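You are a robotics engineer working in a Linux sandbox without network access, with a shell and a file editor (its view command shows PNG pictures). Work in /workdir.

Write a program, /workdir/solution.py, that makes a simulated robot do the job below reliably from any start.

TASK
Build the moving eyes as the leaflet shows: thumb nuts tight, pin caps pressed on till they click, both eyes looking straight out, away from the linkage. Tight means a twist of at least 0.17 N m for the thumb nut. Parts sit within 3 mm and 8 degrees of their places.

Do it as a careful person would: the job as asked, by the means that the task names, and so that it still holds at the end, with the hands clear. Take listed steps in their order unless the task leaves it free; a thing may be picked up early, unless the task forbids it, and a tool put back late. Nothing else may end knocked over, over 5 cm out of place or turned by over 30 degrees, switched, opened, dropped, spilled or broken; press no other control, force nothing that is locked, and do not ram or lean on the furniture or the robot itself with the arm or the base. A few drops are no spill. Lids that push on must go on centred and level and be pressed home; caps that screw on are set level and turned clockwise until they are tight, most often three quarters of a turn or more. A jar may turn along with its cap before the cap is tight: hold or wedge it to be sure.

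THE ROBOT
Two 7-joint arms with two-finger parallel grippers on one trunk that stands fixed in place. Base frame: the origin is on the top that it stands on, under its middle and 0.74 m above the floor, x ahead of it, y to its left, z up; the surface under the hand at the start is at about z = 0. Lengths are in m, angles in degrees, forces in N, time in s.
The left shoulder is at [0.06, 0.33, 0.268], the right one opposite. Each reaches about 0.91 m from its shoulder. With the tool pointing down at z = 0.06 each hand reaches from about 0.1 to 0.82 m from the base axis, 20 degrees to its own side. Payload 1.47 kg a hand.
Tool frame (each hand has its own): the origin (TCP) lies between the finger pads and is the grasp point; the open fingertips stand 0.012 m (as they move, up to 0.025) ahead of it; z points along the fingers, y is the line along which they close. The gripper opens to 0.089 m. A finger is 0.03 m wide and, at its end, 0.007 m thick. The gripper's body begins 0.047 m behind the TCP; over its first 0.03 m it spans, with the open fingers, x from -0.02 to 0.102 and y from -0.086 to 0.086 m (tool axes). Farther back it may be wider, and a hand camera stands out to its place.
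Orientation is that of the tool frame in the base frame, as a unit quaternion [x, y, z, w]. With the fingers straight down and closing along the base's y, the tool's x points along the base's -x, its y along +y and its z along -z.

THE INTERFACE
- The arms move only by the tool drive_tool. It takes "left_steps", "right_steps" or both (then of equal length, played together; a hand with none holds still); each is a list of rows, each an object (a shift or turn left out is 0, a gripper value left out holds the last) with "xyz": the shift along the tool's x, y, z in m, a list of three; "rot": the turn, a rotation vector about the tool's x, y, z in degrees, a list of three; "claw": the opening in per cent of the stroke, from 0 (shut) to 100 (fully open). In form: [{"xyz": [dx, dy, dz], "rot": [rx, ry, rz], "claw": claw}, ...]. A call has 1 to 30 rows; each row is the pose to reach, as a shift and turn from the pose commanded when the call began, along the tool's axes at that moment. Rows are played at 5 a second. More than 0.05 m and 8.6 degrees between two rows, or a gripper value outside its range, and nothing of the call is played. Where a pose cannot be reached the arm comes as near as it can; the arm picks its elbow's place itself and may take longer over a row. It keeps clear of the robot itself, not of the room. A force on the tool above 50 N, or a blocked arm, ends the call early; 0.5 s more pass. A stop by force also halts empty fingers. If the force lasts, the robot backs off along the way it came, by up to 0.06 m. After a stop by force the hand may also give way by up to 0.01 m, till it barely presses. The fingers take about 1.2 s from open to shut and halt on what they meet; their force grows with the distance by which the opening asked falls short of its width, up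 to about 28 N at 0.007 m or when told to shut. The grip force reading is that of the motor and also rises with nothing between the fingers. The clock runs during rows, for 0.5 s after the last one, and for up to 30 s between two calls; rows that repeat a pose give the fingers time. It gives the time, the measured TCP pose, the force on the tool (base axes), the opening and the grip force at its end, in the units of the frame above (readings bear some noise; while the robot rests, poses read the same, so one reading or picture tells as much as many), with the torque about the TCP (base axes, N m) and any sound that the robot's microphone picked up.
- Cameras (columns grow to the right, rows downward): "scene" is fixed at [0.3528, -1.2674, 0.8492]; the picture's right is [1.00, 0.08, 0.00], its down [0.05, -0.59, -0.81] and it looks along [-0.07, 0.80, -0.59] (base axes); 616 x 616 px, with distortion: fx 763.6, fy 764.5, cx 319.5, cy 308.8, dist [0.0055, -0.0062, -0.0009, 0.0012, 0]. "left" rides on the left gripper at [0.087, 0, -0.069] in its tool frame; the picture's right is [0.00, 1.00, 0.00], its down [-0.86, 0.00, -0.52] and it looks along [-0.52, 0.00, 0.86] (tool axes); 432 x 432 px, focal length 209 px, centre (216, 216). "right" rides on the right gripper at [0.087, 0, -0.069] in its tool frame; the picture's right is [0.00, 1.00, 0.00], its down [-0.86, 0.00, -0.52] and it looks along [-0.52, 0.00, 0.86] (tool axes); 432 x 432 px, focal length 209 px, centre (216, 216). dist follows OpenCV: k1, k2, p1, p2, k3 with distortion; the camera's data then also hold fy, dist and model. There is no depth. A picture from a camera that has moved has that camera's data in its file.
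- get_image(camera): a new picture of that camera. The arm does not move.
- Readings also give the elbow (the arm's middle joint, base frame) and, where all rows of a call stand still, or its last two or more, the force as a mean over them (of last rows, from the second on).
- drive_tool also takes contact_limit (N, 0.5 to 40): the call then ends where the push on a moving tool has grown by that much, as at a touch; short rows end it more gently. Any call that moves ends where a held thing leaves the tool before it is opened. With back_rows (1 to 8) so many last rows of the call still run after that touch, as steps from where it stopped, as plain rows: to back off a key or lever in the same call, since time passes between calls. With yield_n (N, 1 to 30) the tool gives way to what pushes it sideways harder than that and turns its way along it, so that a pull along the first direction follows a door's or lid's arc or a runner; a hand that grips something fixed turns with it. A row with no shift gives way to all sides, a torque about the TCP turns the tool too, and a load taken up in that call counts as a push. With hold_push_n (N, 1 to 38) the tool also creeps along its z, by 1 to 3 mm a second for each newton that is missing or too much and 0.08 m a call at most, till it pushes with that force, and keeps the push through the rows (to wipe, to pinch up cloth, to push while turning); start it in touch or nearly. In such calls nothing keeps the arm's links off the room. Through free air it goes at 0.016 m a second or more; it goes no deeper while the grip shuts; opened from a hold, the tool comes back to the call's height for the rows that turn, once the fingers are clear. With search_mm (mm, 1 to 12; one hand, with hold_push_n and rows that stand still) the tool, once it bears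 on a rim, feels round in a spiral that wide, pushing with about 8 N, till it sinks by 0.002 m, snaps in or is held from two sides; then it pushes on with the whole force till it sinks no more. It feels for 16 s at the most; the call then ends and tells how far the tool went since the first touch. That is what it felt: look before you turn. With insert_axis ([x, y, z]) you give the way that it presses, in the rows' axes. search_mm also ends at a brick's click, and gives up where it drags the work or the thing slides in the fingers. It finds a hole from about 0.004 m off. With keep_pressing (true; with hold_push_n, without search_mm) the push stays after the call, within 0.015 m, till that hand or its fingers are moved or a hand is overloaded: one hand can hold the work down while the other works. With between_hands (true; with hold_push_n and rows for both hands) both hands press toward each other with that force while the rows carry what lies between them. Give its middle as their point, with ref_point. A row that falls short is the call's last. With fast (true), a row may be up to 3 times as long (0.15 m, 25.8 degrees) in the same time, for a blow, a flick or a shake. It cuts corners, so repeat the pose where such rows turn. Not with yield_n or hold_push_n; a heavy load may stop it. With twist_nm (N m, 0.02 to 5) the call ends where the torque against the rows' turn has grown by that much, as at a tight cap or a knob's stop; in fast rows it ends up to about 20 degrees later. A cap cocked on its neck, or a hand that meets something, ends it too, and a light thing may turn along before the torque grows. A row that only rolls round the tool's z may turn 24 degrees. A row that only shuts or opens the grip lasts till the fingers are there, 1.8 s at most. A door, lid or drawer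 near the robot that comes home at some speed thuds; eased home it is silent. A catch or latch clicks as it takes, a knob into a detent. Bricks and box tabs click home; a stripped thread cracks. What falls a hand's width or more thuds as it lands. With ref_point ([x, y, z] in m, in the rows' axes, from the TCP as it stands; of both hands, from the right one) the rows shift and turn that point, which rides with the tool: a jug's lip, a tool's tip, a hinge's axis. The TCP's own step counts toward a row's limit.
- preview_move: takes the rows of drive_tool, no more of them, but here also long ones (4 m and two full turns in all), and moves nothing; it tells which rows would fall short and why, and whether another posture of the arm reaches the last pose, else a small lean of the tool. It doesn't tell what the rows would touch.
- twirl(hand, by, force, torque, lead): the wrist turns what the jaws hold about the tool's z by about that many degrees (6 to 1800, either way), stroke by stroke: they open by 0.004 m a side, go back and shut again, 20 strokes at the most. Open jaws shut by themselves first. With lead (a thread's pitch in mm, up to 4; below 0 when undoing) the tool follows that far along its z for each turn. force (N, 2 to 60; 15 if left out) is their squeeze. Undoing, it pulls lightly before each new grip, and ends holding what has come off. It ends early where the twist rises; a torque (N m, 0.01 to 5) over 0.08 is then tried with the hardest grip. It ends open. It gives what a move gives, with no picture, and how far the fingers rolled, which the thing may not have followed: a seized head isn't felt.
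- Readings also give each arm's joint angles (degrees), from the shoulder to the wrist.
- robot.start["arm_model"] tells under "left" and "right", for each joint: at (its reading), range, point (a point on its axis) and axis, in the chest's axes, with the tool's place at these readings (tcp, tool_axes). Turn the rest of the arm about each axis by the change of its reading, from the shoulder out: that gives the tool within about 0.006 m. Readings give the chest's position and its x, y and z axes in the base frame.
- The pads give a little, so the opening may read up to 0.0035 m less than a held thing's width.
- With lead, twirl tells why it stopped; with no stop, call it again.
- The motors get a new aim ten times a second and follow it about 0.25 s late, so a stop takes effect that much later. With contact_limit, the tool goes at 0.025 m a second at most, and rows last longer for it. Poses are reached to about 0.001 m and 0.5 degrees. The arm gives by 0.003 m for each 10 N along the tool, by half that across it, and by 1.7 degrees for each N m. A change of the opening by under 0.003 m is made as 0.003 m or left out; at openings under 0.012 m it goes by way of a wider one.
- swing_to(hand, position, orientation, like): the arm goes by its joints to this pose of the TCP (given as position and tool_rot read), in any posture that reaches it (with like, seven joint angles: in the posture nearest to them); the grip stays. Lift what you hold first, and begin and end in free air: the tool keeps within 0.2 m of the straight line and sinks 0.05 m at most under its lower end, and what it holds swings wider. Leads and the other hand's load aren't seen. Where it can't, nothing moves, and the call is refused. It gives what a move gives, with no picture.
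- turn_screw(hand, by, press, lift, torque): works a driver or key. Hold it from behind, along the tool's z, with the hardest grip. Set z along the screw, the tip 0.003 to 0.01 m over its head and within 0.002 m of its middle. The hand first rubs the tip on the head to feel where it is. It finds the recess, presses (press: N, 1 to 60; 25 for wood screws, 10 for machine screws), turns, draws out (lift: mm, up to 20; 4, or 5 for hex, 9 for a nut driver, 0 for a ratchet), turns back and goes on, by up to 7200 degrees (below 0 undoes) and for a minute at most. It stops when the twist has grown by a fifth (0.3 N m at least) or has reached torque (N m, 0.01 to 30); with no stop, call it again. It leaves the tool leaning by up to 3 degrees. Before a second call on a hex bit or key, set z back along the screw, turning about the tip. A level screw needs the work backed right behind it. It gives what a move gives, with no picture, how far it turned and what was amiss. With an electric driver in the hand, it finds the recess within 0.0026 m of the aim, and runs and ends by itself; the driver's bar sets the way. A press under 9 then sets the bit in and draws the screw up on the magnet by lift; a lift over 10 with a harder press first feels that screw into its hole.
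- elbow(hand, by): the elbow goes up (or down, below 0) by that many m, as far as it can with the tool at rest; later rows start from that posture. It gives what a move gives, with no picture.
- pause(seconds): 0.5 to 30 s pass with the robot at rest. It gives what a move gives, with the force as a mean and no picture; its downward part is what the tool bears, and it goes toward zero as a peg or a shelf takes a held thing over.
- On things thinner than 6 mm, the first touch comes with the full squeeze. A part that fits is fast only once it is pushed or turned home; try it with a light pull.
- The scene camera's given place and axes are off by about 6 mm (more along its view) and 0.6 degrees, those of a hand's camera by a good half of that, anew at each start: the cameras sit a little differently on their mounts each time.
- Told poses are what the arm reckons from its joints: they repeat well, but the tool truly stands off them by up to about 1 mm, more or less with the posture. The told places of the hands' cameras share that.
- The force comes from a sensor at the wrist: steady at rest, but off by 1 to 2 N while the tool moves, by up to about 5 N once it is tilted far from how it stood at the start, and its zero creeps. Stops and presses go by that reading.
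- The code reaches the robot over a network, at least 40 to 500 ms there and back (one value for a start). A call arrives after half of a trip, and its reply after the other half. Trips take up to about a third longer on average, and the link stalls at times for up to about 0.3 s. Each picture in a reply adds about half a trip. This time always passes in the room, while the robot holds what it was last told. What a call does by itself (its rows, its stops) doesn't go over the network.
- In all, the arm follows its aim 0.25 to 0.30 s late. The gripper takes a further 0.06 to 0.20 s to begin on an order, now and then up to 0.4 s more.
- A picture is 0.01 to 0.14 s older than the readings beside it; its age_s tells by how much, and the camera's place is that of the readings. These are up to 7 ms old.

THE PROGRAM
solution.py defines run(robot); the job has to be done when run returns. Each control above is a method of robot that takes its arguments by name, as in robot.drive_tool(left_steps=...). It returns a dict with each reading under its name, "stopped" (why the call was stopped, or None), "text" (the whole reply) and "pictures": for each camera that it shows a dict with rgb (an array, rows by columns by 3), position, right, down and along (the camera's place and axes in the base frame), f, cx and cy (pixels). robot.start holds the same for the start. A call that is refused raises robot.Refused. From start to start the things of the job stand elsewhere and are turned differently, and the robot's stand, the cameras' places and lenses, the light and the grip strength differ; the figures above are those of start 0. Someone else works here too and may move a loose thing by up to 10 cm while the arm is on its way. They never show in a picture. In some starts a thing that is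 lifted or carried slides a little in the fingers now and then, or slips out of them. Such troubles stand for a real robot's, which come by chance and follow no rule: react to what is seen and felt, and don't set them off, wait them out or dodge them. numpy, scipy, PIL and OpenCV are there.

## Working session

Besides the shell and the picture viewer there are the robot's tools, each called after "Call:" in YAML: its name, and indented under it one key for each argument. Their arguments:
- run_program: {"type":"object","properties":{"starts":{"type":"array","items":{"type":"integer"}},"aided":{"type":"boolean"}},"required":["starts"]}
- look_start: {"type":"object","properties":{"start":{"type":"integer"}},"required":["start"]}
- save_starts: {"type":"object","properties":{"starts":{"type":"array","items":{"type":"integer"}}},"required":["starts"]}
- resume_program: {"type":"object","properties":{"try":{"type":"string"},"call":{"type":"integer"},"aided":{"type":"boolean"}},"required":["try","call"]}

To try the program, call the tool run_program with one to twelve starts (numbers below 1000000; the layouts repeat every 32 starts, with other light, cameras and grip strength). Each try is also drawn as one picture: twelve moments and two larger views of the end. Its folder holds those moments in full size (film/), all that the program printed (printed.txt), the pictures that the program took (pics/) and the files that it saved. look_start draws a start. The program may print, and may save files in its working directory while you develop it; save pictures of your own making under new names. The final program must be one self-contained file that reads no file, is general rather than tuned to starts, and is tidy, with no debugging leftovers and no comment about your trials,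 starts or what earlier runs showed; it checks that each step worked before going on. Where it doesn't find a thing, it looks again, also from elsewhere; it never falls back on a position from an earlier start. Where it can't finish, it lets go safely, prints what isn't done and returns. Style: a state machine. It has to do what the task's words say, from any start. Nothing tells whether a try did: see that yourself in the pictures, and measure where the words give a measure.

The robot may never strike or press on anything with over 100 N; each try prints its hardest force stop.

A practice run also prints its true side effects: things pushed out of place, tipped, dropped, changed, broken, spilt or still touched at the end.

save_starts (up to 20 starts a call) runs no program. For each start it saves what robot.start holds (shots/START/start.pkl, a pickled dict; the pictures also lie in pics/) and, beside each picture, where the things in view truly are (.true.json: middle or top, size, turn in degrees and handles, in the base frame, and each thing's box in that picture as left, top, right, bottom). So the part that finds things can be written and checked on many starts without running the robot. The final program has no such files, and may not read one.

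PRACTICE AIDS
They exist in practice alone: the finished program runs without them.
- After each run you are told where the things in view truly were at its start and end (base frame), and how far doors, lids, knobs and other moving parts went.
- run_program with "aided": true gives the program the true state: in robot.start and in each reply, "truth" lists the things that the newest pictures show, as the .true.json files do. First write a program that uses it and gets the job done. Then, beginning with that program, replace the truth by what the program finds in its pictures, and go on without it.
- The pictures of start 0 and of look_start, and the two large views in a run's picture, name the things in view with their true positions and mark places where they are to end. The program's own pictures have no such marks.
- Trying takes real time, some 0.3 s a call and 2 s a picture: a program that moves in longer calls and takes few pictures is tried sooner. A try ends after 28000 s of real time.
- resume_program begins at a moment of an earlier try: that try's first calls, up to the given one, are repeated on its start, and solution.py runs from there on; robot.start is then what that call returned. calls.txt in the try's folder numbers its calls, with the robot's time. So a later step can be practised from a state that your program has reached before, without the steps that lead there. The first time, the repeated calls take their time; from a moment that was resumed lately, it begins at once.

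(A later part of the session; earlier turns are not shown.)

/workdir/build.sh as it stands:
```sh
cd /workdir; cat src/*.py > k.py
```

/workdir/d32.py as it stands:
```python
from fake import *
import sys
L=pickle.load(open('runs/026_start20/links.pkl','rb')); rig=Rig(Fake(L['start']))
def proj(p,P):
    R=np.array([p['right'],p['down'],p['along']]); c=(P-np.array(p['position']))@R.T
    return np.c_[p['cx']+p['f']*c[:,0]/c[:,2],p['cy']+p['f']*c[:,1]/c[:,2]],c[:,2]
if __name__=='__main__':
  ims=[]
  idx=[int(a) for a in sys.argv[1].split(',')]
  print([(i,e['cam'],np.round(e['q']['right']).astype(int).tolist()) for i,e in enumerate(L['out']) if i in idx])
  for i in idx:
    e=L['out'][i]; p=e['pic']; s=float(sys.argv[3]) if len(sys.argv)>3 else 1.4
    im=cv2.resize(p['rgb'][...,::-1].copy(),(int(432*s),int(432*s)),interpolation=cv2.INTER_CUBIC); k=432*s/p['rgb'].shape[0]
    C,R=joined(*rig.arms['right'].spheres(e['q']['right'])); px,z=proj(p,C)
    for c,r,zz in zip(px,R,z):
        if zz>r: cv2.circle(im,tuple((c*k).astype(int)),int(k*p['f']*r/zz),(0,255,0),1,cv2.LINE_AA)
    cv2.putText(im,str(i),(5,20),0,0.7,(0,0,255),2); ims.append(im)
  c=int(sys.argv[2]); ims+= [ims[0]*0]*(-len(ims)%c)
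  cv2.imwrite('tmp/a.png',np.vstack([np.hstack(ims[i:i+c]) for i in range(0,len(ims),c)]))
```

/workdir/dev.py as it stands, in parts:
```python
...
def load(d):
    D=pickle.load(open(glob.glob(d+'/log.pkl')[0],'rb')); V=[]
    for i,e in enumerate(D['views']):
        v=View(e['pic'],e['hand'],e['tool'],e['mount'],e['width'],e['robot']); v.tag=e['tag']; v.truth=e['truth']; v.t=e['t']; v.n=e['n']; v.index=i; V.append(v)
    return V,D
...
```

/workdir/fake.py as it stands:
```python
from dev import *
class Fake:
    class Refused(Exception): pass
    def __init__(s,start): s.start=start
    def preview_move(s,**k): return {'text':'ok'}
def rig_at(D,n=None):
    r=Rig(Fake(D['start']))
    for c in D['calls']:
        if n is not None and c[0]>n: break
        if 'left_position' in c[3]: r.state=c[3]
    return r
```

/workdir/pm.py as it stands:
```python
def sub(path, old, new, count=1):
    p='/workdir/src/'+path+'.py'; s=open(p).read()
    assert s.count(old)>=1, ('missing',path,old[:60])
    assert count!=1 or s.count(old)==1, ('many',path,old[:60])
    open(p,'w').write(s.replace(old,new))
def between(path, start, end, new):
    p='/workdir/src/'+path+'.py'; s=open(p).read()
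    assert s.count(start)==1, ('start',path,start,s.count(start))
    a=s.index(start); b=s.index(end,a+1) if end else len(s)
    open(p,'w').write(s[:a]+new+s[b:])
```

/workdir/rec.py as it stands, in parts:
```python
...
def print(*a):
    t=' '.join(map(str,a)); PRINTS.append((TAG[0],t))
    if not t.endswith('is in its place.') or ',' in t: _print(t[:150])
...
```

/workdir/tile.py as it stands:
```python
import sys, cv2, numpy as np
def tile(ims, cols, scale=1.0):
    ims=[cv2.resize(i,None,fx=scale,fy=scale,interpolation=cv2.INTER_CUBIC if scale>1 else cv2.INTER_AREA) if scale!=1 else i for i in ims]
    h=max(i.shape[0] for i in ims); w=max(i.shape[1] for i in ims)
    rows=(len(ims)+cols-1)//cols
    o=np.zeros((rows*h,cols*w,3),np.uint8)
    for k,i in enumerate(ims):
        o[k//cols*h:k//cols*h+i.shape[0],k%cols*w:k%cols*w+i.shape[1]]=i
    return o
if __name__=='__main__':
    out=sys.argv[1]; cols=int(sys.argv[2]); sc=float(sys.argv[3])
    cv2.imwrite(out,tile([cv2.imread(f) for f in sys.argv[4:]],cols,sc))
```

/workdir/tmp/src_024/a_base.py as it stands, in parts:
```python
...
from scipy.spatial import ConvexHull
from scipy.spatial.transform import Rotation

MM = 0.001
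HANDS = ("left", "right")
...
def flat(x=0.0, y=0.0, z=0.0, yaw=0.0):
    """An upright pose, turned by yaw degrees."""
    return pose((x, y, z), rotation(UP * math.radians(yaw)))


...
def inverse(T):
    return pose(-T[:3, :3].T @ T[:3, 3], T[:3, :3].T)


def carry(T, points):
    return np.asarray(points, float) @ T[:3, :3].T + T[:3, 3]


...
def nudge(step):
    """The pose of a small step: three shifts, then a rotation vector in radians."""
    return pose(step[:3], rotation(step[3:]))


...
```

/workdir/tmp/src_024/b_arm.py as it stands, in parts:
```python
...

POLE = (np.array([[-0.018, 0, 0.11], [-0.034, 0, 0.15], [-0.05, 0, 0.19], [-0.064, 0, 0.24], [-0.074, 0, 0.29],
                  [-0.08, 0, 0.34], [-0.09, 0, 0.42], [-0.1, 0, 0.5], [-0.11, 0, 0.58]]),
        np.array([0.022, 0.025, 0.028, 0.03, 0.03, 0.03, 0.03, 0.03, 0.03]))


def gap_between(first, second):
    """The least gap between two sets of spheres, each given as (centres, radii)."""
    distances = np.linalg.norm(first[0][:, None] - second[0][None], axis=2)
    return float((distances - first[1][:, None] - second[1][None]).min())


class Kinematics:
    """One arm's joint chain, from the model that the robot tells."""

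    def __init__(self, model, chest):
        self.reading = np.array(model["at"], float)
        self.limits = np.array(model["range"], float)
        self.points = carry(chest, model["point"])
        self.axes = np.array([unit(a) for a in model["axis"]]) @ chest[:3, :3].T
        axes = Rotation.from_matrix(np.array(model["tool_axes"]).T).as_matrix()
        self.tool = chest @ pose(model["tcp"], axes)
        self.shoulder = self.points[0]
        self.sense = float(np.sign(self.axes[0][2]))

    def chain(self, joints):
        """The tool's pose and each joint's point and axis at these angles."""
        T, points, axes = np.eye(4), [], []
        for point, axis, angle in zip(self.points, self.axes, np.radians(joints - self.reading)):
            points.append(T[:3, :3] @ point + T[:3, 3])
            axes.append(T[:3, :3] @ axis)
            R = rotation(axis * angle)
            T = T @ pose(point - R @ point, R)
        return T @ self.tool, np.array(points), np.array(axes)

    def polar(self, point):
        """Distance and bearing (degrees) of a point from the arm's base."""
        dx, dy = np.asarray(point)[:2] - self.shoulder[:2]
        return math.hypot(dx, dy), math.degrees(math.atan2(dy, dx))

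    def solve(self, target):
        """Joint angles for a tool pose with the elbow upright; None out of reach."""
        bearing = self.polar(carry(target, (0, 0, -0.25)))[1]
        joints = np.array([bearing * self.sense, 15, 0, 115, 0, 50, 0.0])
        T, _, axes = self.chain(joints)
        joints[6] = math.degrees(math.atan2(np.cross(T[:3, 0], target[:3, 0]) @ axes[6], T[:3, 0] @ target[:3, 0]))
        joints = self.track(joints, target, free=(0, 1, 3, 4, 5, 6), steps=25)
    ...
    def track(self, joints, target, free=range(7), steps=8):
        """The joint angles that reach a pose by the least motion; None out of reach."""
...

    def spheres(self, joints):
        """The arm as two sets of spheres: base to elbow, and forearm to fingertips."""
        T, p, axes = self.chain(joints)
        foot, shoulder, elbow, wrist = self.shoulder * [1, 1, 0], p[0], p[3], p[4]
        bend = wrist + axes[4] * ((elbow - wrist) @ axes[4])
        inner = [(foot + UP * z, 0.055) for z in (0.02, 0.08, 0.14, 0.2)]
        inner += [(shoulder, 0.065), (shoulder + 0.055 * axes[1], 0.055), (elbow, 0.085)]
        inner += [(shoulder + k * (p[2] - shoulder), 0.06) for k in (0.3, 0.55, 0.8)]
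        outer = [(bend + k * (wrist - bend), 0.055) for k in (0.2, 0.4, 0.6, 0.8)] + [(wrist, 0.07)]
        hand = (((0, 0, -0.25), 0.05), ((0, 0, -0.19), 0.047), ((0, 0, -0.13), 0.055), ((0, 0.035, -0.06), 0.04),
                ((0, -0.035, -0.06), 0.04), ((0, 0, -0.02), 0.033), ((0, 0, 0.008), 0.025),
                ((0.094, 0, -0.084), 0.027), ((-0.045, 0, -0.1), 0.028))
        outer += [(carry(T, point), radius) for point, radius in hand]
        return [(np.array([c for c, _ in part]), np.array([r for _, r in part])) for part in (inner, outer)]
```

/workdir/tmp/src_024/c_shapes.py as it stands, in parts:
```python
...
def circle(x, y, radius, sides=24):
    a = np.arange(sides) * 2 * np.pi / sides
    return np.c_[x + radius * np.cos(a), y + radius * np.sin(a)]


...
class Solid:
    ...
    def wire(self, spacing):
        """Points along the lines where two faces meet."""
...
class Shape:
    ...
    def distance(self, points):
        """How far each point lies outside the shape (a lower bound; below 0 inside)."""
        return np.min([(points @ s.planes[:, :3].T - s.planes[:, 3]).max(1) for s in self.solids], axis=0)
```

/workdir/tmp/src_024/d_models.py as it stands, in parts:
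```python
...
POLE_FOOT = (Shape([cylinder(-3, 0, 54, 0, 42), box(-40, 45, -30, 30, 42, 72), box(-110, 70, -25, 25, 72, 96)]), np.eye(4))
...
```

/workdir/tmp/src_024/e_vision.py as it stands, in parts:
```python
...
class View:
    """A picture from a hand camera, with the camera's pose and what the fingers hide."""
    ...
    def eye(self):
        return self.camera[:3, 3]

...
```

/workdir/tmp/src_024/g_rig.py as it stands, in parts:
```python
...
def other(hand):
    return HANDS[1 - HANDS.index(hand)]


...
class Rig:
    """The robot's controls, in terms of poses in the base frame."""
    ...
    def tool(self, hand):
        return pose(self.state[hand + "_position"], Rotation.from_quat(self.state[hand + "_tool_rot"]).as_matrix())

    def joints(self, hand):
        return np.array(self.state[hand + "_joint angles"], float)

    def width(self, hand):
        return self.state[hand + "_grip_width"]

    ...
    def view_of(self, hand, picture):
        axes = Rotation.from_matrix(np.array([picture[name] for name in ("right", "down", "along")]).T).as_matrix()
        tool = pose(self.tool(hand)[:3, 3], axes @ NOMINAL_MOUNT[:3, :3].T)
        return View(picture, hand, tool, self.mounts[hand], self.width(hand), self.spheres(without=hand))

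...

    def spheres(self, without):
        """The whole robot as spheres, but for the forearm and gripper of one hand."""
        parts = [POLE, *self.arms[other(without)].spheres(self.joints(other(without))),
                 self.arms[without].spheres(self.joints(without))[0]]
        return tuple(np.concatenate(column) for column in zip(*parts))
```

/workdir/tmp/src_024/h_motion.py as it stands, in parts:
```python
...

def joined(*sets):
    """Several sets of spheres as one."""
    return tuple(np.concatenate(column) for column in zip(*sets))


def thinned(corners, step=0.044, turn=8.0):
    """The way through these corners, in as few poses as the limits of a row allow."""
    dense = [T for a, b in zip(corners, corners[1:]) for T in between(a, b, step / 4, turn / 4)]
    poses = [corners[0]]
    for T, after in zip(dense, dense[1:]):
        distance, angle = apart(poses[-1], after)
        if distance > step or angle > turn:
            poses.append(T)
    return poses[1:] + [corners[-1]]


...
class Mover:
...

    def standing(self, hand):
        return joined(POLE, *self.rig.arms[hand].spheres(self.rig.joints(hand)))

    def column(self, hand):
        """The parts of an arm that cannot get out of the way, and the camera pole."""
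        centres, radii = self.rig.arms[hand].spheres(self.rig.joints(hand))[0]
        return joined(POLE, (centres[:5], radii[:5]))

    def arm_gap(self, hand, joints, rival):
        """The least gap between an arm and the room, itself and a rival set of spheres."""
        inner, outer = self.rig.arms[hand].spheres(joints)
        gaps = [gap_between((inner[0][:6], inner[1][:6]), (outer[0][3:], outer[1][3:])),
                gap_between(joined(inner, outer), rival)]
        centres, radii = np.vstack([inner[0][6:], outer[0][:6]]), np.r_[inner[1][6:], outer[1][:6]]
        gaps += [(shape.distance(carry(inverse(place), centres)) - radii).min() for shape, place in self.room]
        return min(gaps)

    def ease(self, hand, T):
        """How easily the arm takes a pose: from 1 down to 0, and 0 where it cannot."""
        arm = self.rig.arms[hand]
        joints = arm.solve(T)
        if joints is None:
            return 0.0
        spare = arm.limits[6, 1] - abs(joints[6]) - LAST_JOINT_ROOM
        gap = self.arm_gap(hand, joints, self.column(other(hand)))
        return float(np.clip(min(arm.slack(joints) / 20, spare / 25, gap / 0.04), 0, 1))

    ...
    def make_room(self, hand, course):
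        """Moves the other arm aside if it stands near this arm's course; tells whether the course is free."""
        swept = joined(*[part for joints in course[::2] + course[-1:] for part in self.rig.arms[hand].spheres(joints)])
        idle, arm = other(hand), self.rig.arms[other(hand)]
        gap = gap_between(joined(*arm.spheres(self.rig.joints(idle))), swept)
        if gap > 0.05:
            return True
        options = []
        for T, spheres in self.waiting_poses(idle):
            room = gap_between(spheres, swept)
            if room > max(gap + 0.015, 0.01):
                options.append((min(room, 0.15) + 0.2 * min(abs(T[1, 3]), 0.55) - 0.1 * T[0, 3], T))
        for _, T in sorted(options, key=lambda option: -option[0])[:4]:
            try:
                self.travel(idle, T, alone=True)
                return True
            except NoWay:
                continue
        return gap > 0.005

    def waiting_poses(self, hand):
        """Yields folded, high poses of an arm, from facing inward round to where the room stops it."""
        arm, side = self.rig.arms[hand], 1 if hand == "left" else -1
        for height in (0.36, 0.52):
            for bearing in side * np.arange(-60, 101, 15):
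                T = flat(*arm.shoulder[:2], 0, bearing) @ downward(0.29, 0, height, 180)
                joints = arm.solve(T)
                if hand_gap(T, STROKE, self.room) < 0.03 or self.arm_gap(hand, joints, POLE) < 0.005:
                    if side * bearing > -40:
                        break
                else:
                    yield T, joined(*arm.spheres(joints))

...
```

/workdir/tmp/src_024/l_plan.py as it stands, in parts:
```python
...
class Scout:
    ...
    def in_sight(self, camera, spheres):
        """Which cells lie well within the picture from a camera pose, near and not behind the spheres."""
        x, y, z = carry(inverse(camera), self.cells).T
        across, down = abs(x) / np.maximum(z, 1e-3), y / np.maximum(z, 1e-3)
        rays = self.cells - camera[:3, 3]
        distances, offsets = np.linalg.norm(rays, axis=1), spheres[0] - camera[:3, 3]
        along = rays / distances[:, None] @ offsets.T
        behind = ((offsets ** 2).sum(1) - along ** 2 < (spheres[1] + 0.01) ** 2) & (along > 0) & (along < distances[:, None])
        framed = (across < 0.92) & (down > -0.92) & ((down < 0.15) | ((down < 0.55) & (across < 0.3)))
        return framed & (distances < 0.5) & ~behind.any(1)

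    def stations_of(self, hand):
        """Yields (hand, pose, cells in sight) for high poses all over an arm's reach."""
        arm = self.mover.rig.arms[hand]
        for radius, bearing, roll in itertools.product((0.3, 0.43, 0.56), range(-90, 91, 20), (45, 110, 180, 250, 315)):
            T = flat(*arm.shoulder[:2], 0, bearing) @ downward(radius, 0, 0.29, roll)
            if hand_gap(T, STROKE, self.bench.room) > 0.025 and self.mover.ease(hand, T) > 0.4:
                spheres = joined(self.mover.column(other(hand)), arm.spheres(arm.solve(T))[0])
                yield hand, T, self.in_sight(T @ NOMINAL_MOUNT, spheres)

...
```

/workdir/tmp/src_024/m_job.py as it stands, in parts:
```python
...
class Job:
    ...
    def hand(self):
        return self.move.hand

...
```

```bash
cd /workdir; cat > tmp/p.py <<'E'
from pm import *
f='src/b_arm.py'
between(f,'POLE = (','def gap_between','''POLE = (np.array([[-0.018, 0, 0.11], [-0.034, 0, 0.15], [-0.05, 0, 0.19], [-0.064, 0, 0.24], [-0.074, 0, 0.29],
                  [-0.08, 0, 0.34], [-0.09, 0, 0.42], [-0.1, 0, 0.5], [-0.11, 0, 0.58]]),
        np.array([0.022, 0.025, 0.028, 0.03, 0.03, 0.03, 0.03, 0.03, 0.03]))

# Spheres (x, y, z, radius in mm) round the base and each link of an arm that stands stretched upright, then round the hand.
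LINKS = (((0, 0, 0, 62), (0, 0, 70, 52), (0, 0, 135, 52)),
         ((0, 0, 200, 52), (0, -5, 268, 57)),
         ((0, 70, 268, 58), (0, 74, 325, 54), (0, 70, 380, 58), (0, 0, 380, 57)),
         ((0, 0, 450, 50), (14, 3, 510, 53), (52, 18, 561, 58)),
         ((52, -60, 561, 56), (14, -64, 603, 52), (-25, -60, 645, 56), (-25, 0, 645, 53), (-25, 0, 705, 49)),
         ((-25, 0, 762, 51), (-25, -42, 835, 46), (-25, -44, 903, 54)),
         ((-25, 12, 903, 53), (-101, 0, 903, 52)))
HAND = ((0, 0, -190, 47), (0, 0, -130, 55), (0, 35, -60, 40), (0, -35, -60, 40), (0, 0, -20, 33), (0, 0, 8, 25),
        (94, 0, -84, 27), (-45, 0, -100, 28))
LINK_OF_SPHERE = np.repeat(np.arange(8), [len(spheres) for spheres in (*LINKS, HAND)])


''')
between(f,'        self.shoulder = self.points[0]','    def polar','''        self.shoulder = self.points[0]
        self.sense = float(np.sign(self.axes[0][2]))
        self.twists = np.zeros((7, 4, 4))
        self.twists[:, :3, :3] = np.cross(np.eye(3), self.axes[:, None])
        self.twists[:, :3, 3] = np.cross(self.points, self.axes)
        spheres = np.vstack([*LINKS, HAND]) * MM
        frames = [*np.linalg.inv(self.frames(np.zeros(7))[:7]) @ flat(*self.shoulder[:2]), self.tool]
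        self.centres = np.array([frames[link] @ [*sphere[:3], 1] for link, sphere in zip(LINK_OF_SPHERE, spheres)])
        self.radii = spheres[:, 3]

    def frames(self, joints):
        """How the base and each link stand displaced from the model's posture."""
        angles = np.radians(joints - self.reading)[:, None, None]
        turns = np.eye(4) + np.sin(angles) * self.twists + (1 - np.cos(angles)) * self.twists @ self.twists
        return np.array(list(itertools.accumulate(turns, np.matmul, initial=np.eye(4))))

    def chain(self, joints):
        """The tool's pose and each joint's point and axis at these angles."""
        frames = self.frames(joints)
        turns = frames[:7, :3, :3]
        points = (turns @ self.points[..., None])[..., 0] + frames[:7, :3, 3]
        return frames[7] @ self.tool, points, (turns @ self.axes[..., None])[..., 0]

''')
s=open(f).read(); s=s[:s.index('    def spheres')]+'''    def spheres(self, joints):
        """The arm from its base to the fingertips, as (centres, radii)."""
        return (self.frames(joints)[LINK_OF_SPHERE] @ self.centres[..., None])[:, :3, 0], self.radii


def links(spheres, first=0, last=7):
    """Those of an arm's spheres that belong to a run of its links; the base is 0 and the hand 7."""
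    chosen = (LINK_OF_SPHERE >= first) & (LINK_OF_SPHERE <= last)
    return spheres[0][chosen], spheres[1][chosen]
'''
open(f,'w').write(s)
E
python3 tmp/p.py || cp tmp/p.py p_.py && python3 p_.py; sh build.sh; cat pm.py
cat > d35.py <<'E'
from fake import *
import sys,json
def proj(p,P):
    R=np.array([p['right'],p['down'],p['along']]); c=(P-np.array(p['position']))@R.T
    return np.c_[p['cx']+p['f']*c[:,0]/c[:,2],p['cy']+p['f']*c[:,1]/c[:,2]],c[:,2]
ims=[]
for n in sys.argv[1].split(','):
    st=pickle.load(open(f'shots/{n}/start.pkl','rb')); rig=Rig(Fake(st)); p=st['pictures']['scene']
    im=p['rgb'][...,::-1].copy()
    for h in HANDS:
        C,R=rig.arms[h].spheres(rig.joints(h)); px,z=proj(p,C)
        for c,r,zz in zip(px,R,z):
            if zz>r: cv2.circle(im,tuple(c.astype(int)),int(p['f']*r/zz),(0,255,0),1,cv2.LINE_AA)
    ims.append(im)
cv2.imwrite('tmp/a.png',np.hstack(ims))
E
ls shots | tr '\n' ' '; python3 d35.py 0,2,5
```

```text
def sub(path, old, new, count=1):
    p='/workdir/src/'+path+'.py'; s=open(p).read()
    assert s.count(old)>=1, ('missing',path,old[:60])
    assert count!=1 or s.count(old)==1, ('many',path,old[:60])
    open(p,'w').write(s.replace(old,new))
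def between(path, start, end, new):
    p='/workdir/src/'+path+'.py'; s=open(p).read()
    assert s.count(start)==1, ('start',path,start,s.count(start))
    a=s.index(start); b=s.index(end,a+1) if end else len(s)
    open(p,'w').write(s[:a]+new+s[b:])
0 1 10 11 12 13 14 15 16 17 18 19 2 20 21 22 23 24 25 26 27 28 29 3 30 31 4 5 6 7 8 9 Traceback (most recent call last):
  File "/workdir/tmp/p.py", line 3, in <module>
    between(f,'POLE = (','def gap_between','''POLE = (np.array([[-0.018, 0, 0.11], [-0.034, 0, 0.15], [-0.05, 0, 0.19], [-0.064, 0, 0.24], [-0.074, 0, 0.29],
    ~~~~~~~^^^^^^^^^^^^^^^^^^^^^^^^^^^^^^^^^^^^^^^^^^^^^^^^^^^^^^^^^^^^^^^^^^^^^^^^^^^^^^^^^^^^^^^^^^^^^^^^^^^^^^^^^^^^^^^^^^^^^^^^^^^^^^^^^^^^^^^^^^^^^^^^^^
                      [-0.08, 0, 0.34], [-0.09, 0, 0.42], [-0.1, 0, 0.5], [-0.11, 0, 0.58]]),
                      ^^^^^^^^^^^^^^^^^^^^^^^^^^^^^^^^^^^^^^^^^^^^^^^^^^^^^^^^^^^^^^^^^^^^^^^
    ...<14 lines>...
    
    
    ''')
    ^^^^
  File "/workdir/pm.py", line 7, in between
    p='/workdir/src/'+path+'.py'; s=open(p).read()
                                    ~~~~^^^
FileNotFoundError: [Errno 2] No such file or directory: '/workdir/src/src/b_arm.py.py'
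Traceback (most recent call last):
  File "/workdir/p_.py", line 3, in <module>
    between(f,'POLE = (','def gap_between','''POLE = (np.array([[-0.018, 0, 0.11], [-0.034, 0, 0.15], [-0.05, 0, 0.19], [-0.064, 0, 0.24], [-0.074, 0, 0.29],
    ~~~~~~~^^^^^^^^^^^^^^^^^^^^^^^^^^^^^^^^^^^^^^^^^^^^^^^^^^^^^^^^^^^^^^^^^^^^^^^^^^^^^^^^^^^^^^^^^^^^^^^^^^^^^^^^^^^^^^^^^^^^^^^^^^^^^^^^^^^^^^^^^^^^^^^^^^
  File "/workdir/pm.py", line 7, in between
    p='/workdir/src/'+path+'.py'; s=open(p).read()
                                    ~~~~^^^
FileNotFoundError: [Errno 2] No such file or directory: '/workdir/src/src/b_arm.py.py'
Traceback (most recent call last):
  File "/workdir/d35.py", line 11, in <module>
    C,R=rig.arms[h].spheres(rig.joints(h)); px,z=proj(p,C)
                                                 ~~~~^^^^^
  File "/workdir/d35.py", line 4, in proj
    R=np.array([p['right'],p['down'],p['along']]); c=(P-np.array(p['position']))@R.T
                                                      ~^~~~~~~~~~~~~~~~~~~~~~~~
ValueError: setting an array element with a sequence. The requested array has an inhomogeneous shape after 2 dimensions. The detected shape was (2, 10) + inhomogeneous part.
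```

View /workdir/tmp/a.png

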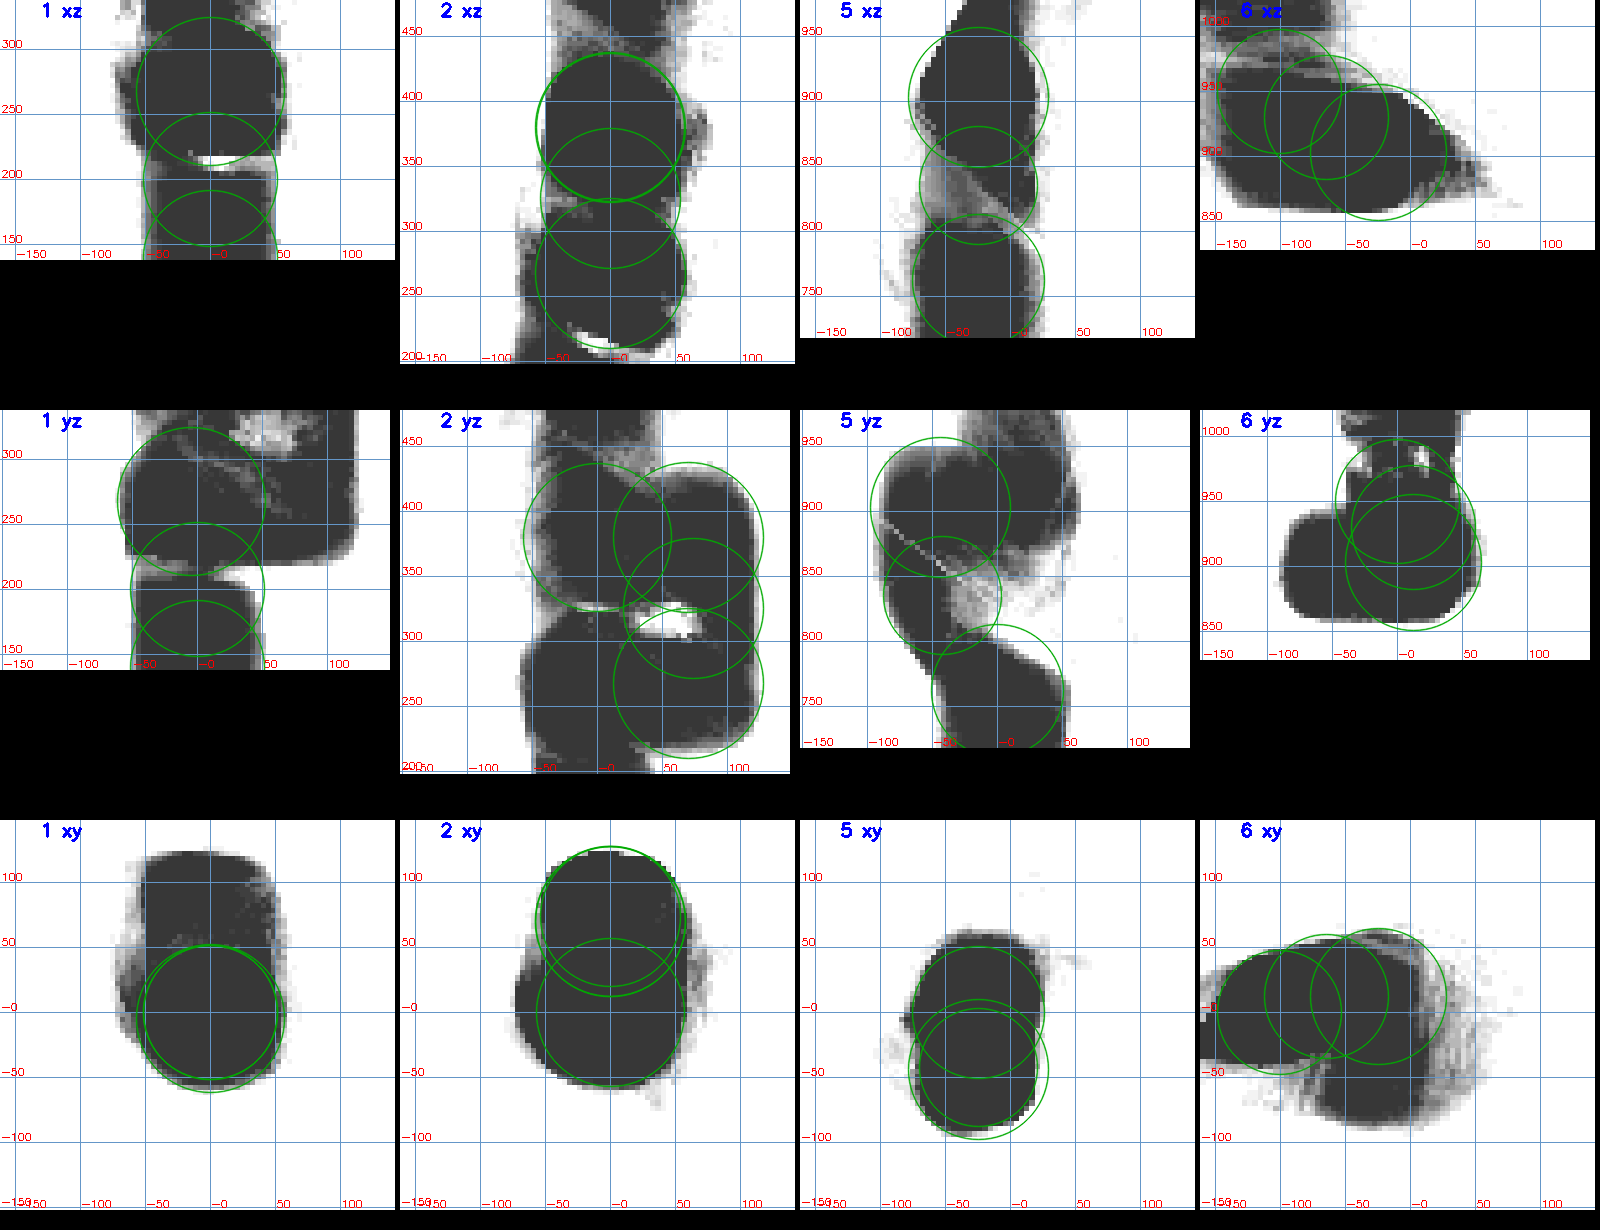

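```bash
cd /workdir; sed -i "s#^f='src/b_arm.py'#f='b_arm'#; s#^s=open(f).read()#f='src/b_arm.py'; s=open(f).read()#" p_.py; python3 p_.py && sh build.sh && python3 d35.py 0,2,5
```

```text
(no output)
```

View /workdir/tmp/a.png

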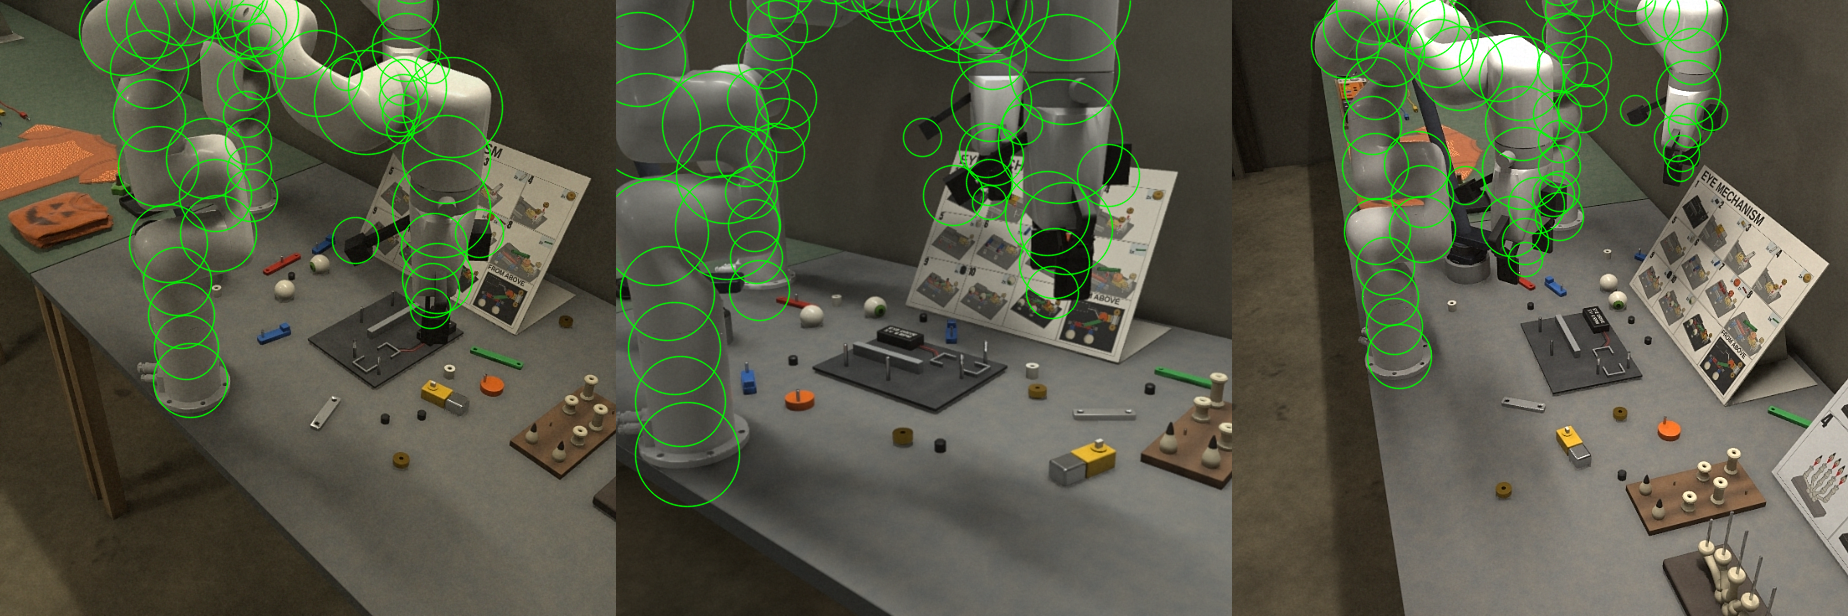

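```bash
cd /workdir; python3 - <<'E'
from pm import *
sub('b_arm','spheres = np.vstack([*LINKS, HAND]) * MM','spheres = np.vstack([*LINKS, HAND]) * MM * [1, self.sense, 1, 1]')
sub('b_arm','''# Spheres (x, y, z, radius in mm) round the base and each link of an arm that stands stretched upright, then round the hand.''','''# Spheres (x, y, z, radius in mm) round the base and each link of the right arm as it stands stretched upright,
# and round the hand in the tool's frame. The left arm is its mirror image.''')
E
sh build.sh; cat > d36.py <<'E'
from fake import *
import sys
def proj(p,P):
    R=np.array([p['right'],p['down'],p['along']]); c=(P-np.array(p['position']))@R.T
    return np.c_[p['cx']+p['f']*c[:,0]/c[:,2],p['cy']+p['f']*c[:,1]/c[:,2]],c[:,2]
c=[]
for n in range(32):
    st=pickle.load(open(f'shots/{n}/start.pkl','rb')); rig=Rig(Fake(st)); p=st['pictures']['scene']
    C,R=rig.arms['left'].spheres(rig.joints('left')); px,z=proj(p,C); ok=(px>30).all(1)&(px<590).all(1)&(z>0.2)
    c.append((ok[5:22].sum(),(R/z)[ok].mean() if ok.any() else 0,n,p,px,z,R))
ims=[]
for _,_,n,p,px,z,R in sorted(c,key=lambda c:-c[0]*c[1])[:3]:
    im=p['rgb'][...,::-1].copy(); print(n)
    for cc,r,zz in zip(px,R,z):
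        if zz>r: cv2.circle(im,tuple(cc.astype(int)),int(p['f']*r/zz),(0,255,0),1,cv2.LINE_AA)
    ims.append(im)
cv2.imwrite('tmp/a.png',np.hstack(ims))
E
python3 d36.py
```

```text
7
13
2
```

View /workdir/tmp/a.png

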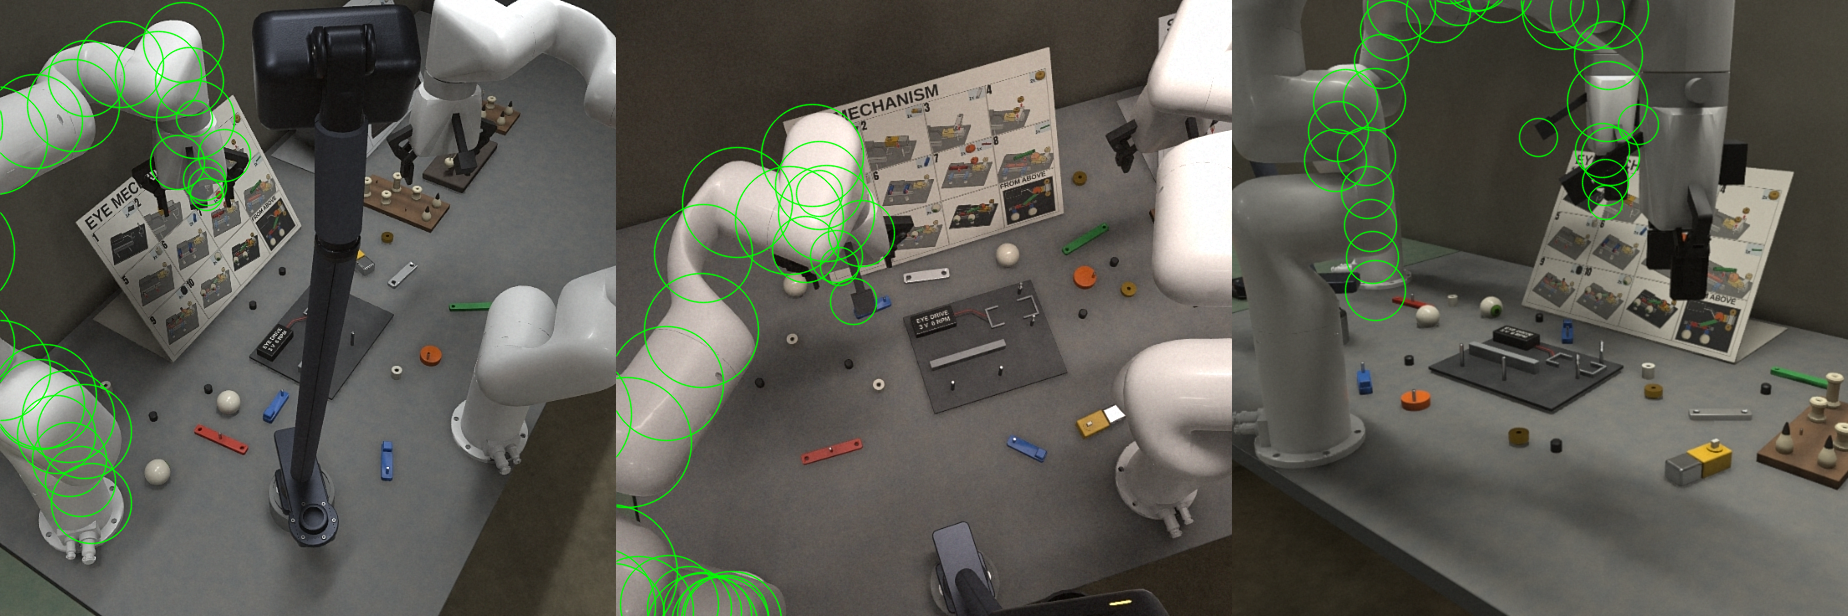

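```bash
cd /workdir; cat > d37.py <<'E'
from d32 import *
P=[L['out'][i]['pic'] for i in (2,35)]+[pickle.load(open(f'shots/{n}/start.pkl','rb'))['pictures']['scene'] for n in (7,)]
ims=[]
for p in P:
    k=616/p['rgb'].shape[0]; im=cv2.resize((255*(p['rgb'][...,::-1]/255.)**0.6).astype(np.uint8),(616,616),interpolation=cv2.INTER_CUBIC)
    C,R=POLE; px,z=proj(p,C)
    for cc,r,zz in zip(px,R,z):
        if zz>r: cv2.circle(im,tuple((cc*k).astype(int)),int(k*p['f']*r/zz),(0,255,0),1,cv2.LINE_AA)
    px,z=proj(p,np.vstack([s.wire(0.005) for s in POLE_FOOT[0].solids]))
    for cc in px[z>0.05]: cv2.circle(im,tuple((cc*k).astype(int)),1,(0,0,255),-1)
    ims.append(im)
cv2.imwrite('tmp/a.png',np.hstack(ims))
E
python3 d37.py
```

```text
(no output)
```

View /workdir/tmp/a.png

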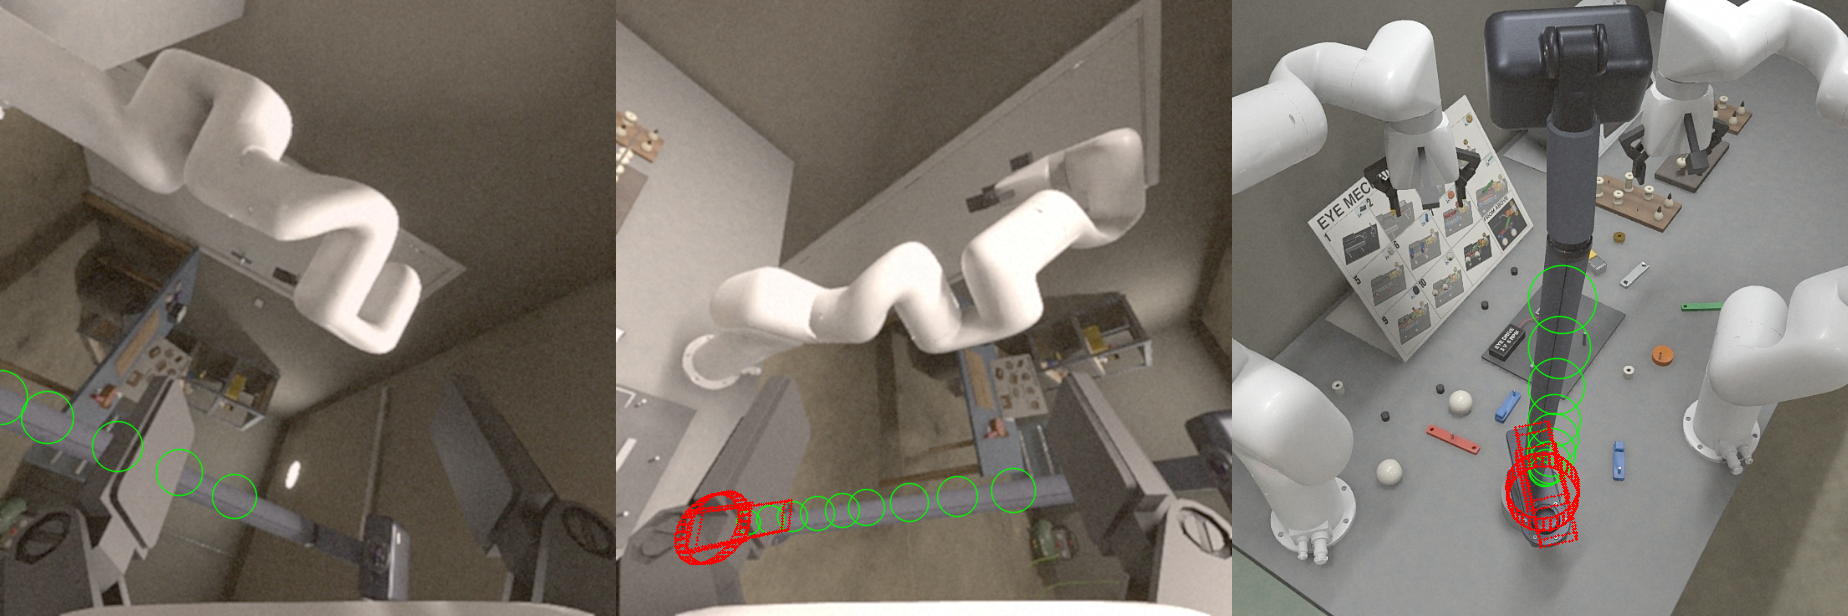

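```bash
cd /workdir; python3 - <<'E'
from pm import *
between('b_arm','POLE = (','# Spheres','''POLE = np.array([(-18, 0, 110, 22), (-34, 0, 150, 25), (-50, 0, 190, 28), (-64, 0, 240, 30), (-74, 0, 290, 30), (-80, 0, 340, 30),
                 *((-80 - 0.12 * rise, 0, 340 + rise, 28) for rise in range(50, 451, 50)), (-115, 0, 860, 70)]) * MM

''')
sub('b_arm','''    """The least gap between two sets of spheres, each given as (centres, radii)."""
    distances = np.linalg.norm(first[0][:, None] - second[0][None], axis=2)
    return float((distances - first[1][:, None] - second[1][None]).min())''','''    """The least gap between two sets of spheres, each given as rows of (x, y, z, radius)."""
    return float((cdist(first[:, :3], second[:, :3]) - first[:, 3:] - second[:, 3]).min())''')
sub('a_base','from scipy.spatial.transform','from scipy.spatial.distance import cdist\nfrom scipy.spatial.transform')
between('b_arm','    def spheres',None,'''    def spheres(self, joints):
        """The arm as spheres, from its base to the fingertips."""
        return np.c_[(self.frames(joints)[LINK_OF_SPHERE] @ self.centres[..., None])[:, :3, 0], self.radii]


def links(spheres, first=0, last=7):
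    """Those of an arm's spheres that belong to a run of its links; the base is 0 and the hand 7."""
    return spheres[(LINK_OF_SPHERE >= first) & (LINK_OF_SPHERE <= last)]
''')
E
grep -n "robot" src/e_vision.py src/i_find.py src/j_table.py src/ka_stray.py; sed -n 1,75p src/e_vision.py
```

```text
src/e_vision.py:17:    def __init__(self, picture, hand, tool, mount, width, robot):
src/e_vision.py:20:        self.hand, self.tool, self.mount, self.width, self.robot = hand, tool, mount, width, robot
src/e_vision.py:87:        """A mask of the pixels that the robot itself may cover."""
src/e_vision.py:91:        offsets = self.robot[0] - self.eye
src/e_vision.py:93:        hit = ((along > 0) & ((offsets ** 2).sum(1) - along ** 2 < (self.robot[1] + 4 * MM) ** 2)).any(2)


# ---------------------------------------------------------------- pictures and edge fitting

GRIPPER_ROW = 352
EDGE_CONTRAST = 0.035


def grown(mask, pixels):
    disc = cv2.getStructuringElement(cv2.MORPH_ELLIPSE, (2 * pixels + 1,) * 2)
    return cv2.dilate(mask.astype(np.uint8), disc) > 0


class View:
    """A picture from a hand camera, with the camera's pose and what the fingers hide."""

    def __init__(self, picture, hand, tool, mount, width, robot):
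        self.rgb = picture["rgb"]
        self.f, self.centre = picture["f"], np.array([picture["cx"], picture["cy"]]) - 0.5
        self.hand, self.tool, self.mount, self.width, self.robot = hand, tool, mount, width, robot
        red, green, blue = np.log(self.rgb.astype(np.float32) + 20).transpose(2, 0, 1)
        light = cv2.GaussianBlur((red + green + blue) / 3, (0, 0), 0.6)
        tints = cv2.GaussianBlur(np.dstack([0.6 * (red - green), 0.6 * ((red + green) / 2 - blue)]), (0, 0), 0.8)
        self.colour = np.dstack([light, tints])

    @property
    def camera(self):
        return self.tool @ self.mount

    @property
    def eye(self):
        return self.camera[:3, 3]

    def pixels(self, local):
        """Pixels of points in the camera's frame."""
        return self.centre + self.f * local[..., :2] / np.maximum(local[..., 2:], 1e-3)

    def project(self, points):
        return self.pixels(carry(inverse(self.camera), points))

    def rays(self, pixels):
        xy = (np.asarray(pixels, float) - self.centre) / self.f
        return np.concatenate([xy, np.ones_like(xy[..., :1])], -1) @ self.camera[:3, :3].T

    def on_level(self, pixels, z):
        rays = self.rays(pixels)
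        return self.eye + rays * ((z - self.eye[2]) / np.minimum(rays[..., 2:], -1e-3))

    def inside(self, pixels, border=3):
        u, v = pixels[..., 0], pixels[..., 1]
        return (u > border) & (v > border) & (u < self.rgb.shape[1] - 1 - border) & (v < GRIPPER_ROW)

    def sample(self, image, pixels):
        pixels = np.asarray(pixels, np.float32)
        rows = pixels.reshape(-1, pixels.shape[-2], 2)
        values = cv2.remap(image, rows, None, cv2.INTER_LINEAR, borderMode=cv2.BORDER_REPLICATE)
        return values.reshape(pixels.shape[:-1] + image.shape[2:])

    def slopes(self):
        """Per pixel, the colour gradient's square: along columns less along rows, mixed term, and sum."""
        dx = cv2.Sobel(self.colour, cv2.CV_32F, 1, 0, scale=1 / 8)
        dy = cv2.Sobel(self.colour, cv2.CV_32F, 0, 1, scale=1 / 8)
        return np.dstack([(dx * dx - dy * dy).sum(2), 2 * (dx * dy).sum(2), (dx * dx + dy * dy).sum(2)])

    def grain(self):
        """Per pixel, the edge's direction as cosine and sine of twice its angle, scaled by its clearness."""
        slopes = cv2.GaussianBlur(self.slopes, (0, 0), 0.8)
        return slopes[..., :2] / (slopes[..., 2:] + EDGE_CONTRAST ** 2)

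    def cover(self, shape, T, grow=0):
        """A mask of the pixels that a shape covers, grown by so many pixels."""
        mask = np.zeros(self.rgb.shape[:2], np.uint8)
        for solid in shape.solids:
```

```bash
cd /workdir; python3 - <<'E'
from pm import *
sub('e_vision','offsets = self.robot[0] - self.eye','offsets = self.robot[:, :3] - self.eye')
sub('e_vision','(self.robot[1] + 4 * MM)','(self.robot[:, 3] + 4 * MM)')
between('g_rig','    def spheres(self, without)',None,'''    def spheres(self, hand):
        return self.arms[hand].spheres(self.joints(hand))
''')
sub('g_rig','''        return View(picture, hand, tool, self.mounts[hand], self.width(hand), self.spheres(without=hand))''','''        robot = np.vstack([POLE, self.spheres(other(hand)), links(self.spheres(hand), last=4)])
        return View(picture, hand, tool, self.mounts[hand], self.width(hand), robot)''')
between('h_motion','def joined','def thinned','')
between('h_motion','    def standing','    def ease','''    def standing(self, hand):
        return np.vstack([POLE, self.rig.spheres(hand)])

    def column(self, hand):
        """The parts of an arm that cannot get out of the way, and the camera pole."""
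        return np.vstack([POLE, links(self.rig.spheres(hand), last=1)])

    def arm_gap(self, hand, joints, rival):
        """The least gap between an arm and the room, itself and a rival set of spheres."""
        spheres = self.rig.arms[hand].spheres(joints)
        gaps = [gap_between(links(spheres, last=2), links(spheres, first=6)), gap_between(spheres, rival)]
        limbs = links(spheres, 2, 6)
        gaps += [(shape.distance(carry(inverse(place), limbs[:, :3])) - limbs[:, 3]).min() for shape, place in self.room]
        return min(gaps)

''')
sub('h_motion','joined(*[part for joints in course[::2] + course[-1:] for part in self.rig.arms[hand].spheres(joints)])','np.vstack([self.rig.arms[hand].spheres(joints) for joints in course[::2] + course[-1:]])')
sub('h_motion','joined(*arm.spheres(self.rig.joints(idle)))','self.rig.spheres(idle)')
sub('h_motion','yield T, joined(*arm.spheres(joints))','yield T, arm.spheres(joints)')
sub('l_plan','spheres[0] - camera','spheres[:, :3] - camera')
sub('l_plan','(spheres[1] + 0.01)','(spheres[:, 3] + 0.01)')
sub('l_plan','joined(self.mover.column(other(hand)), arm.spheres(arm.solve(T))[0])','np.vstack([self.mover.column(other(hand)), links(arm.spheres(arm.solve(T)), last=4)])')
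s=open('dev.py').read().replace("e['width'],e['robot'])","e['width'],np.c_[e['robot'][0],e['robot'][1]] if isinstance(e['robot'],tuple) else e['robot'])"); open('dev.py','w').write(s)
E
sh build.sh; cat > d38.py <<'E'
from fake import *
import sys,re
np.set_printoptions(precision=0,suppress=True,linewidth=200)
def gaps(rig,h,q):
    s=rig.arms[h].spheres(q); o=rig.spheres(other(h))
    def g(a,b,la,lb):
        d=cdist(a[:,:3],b[:,:3])-a[:,3:]-b[:,3]; i,j=np.unravel_index(d.argmin(),d.shape); return round(d.min()*1e3),int(la[i]),int(lb[j])
    I=np.arange(len(s)); a=LINK_OF_SPHERE>=6; b=LINK_OF_SPHERE<=2
    return g(s[a],s[b],I[a],I[b]),g(s,o,I,I),g(s,POLE,I,I)
if __name__=='__main__':
  ok=[];bad=[]
  for r in sorted(glob.glob('runs/024*')+glob.glob('runs/021*')):
    D=pickle.load(open(r+'/log.pkl','rb')); rig=Rig(Fake(D['start']))
    for c in D['calls']:
        if c[1]=='preview_move':
            h='left' if 'left_steps' in c[2] else 'right'; rows=c[2][h+'_steps']; arm=rig.arms[h]; T=rig.tool(h); q=rig.joints(h); G=[]
            for x in rows:
                q=arm.track(q,T@nudge(np.r_[x['xyz'],np.radians(x['rot'])]),steps=20) if q is not None else None
                G.append(None if q is None else gaps(rig,h,q))
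            (bad if 'fall short' in c[3]['text'] else ok).append((r[5:],c[0],h,G,c[3]['text']))
        if 'left_position' in c[3]: rig.state=c[3]
  pickle.dump((ok,bad),open('tmp/d38.pkl','wb'))
  print(len(ok),len(bad))
  for k in range(3):
    m=sorted((min(g[k] for g in G if g),r,n) for r,n,h,G,t in ok if any(G)); print(k,[x[0] for x in m[:25]])
  print(bad[0][4])
E
python3 d38.py
```

```text
1977 309
0 [(25, 20, 4), (30, 20, 4), (31, 20, 4), (41, 25, 4), (43, 20, 5), (43, 24, 5), (43, 25, 4), (47, 28, 5), (48, 20, 5), (49, 20, 4), (50, 20, 5), (53, 20, 5), (54, 20, 5), (57, 20, 5), (59, 20, 5), (62, 20, 5), (62, 20, 5), (63, 24, 5), (64, 20, 5), (64, 20, 5), (65, 20, 5), (66, 20, 5), (66, 20, 5), (67, 20, 5), (68, 24, 5)]
1 [(-11, 18, 25), (-9, 5, 21), (-9, 5, 21), (-8, 6, 21), (-8, 21, 5), (-8, 21, 5), (-8, 21, 7), (-8, 29, 5), (-7, 23, 5), (-7, 28, 7), (-6, 21, 5), (-5, 28, 5), (-4, 21, 7), (-3, 20, 5), (-3, 24, 5), (-3, 28, 5), (-3, 29, 5), (-2, 21, 5), (-2, 29, 5), (-1, 20, 5), (-1, 28, 5), (0, 28, 5), (0, 28, 5), (0, 28, 5), (0, 28, 5)]
2 [(-11, 16, 5), (11, 28, 1), (13, 28, 0), (15, 15, 7), (19, 28, 6), (22, 11, 6), (23, 15, 7), (25, 28, 0), (25, 28, 1), (29, 28, 1), (30, 21, 3), (30, 28, 3), (31, 24, 0), (31, 28, 0), (31, 28, 5), (35, 29, 0), (37, 25, 0), (39, 20, 3), (39, 29, 0), (41, 29, 0), (42, 28, 1), (43, 20, 3), (43, 20, 5), (44, 16, 6), (45, 29, 0)]
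left hand would fall short: row 11, 12 (row 11: the arm would meet the other arm; short by 0.027 m and 1.0 degrees; another posture of the arm reaches the last pose)
```

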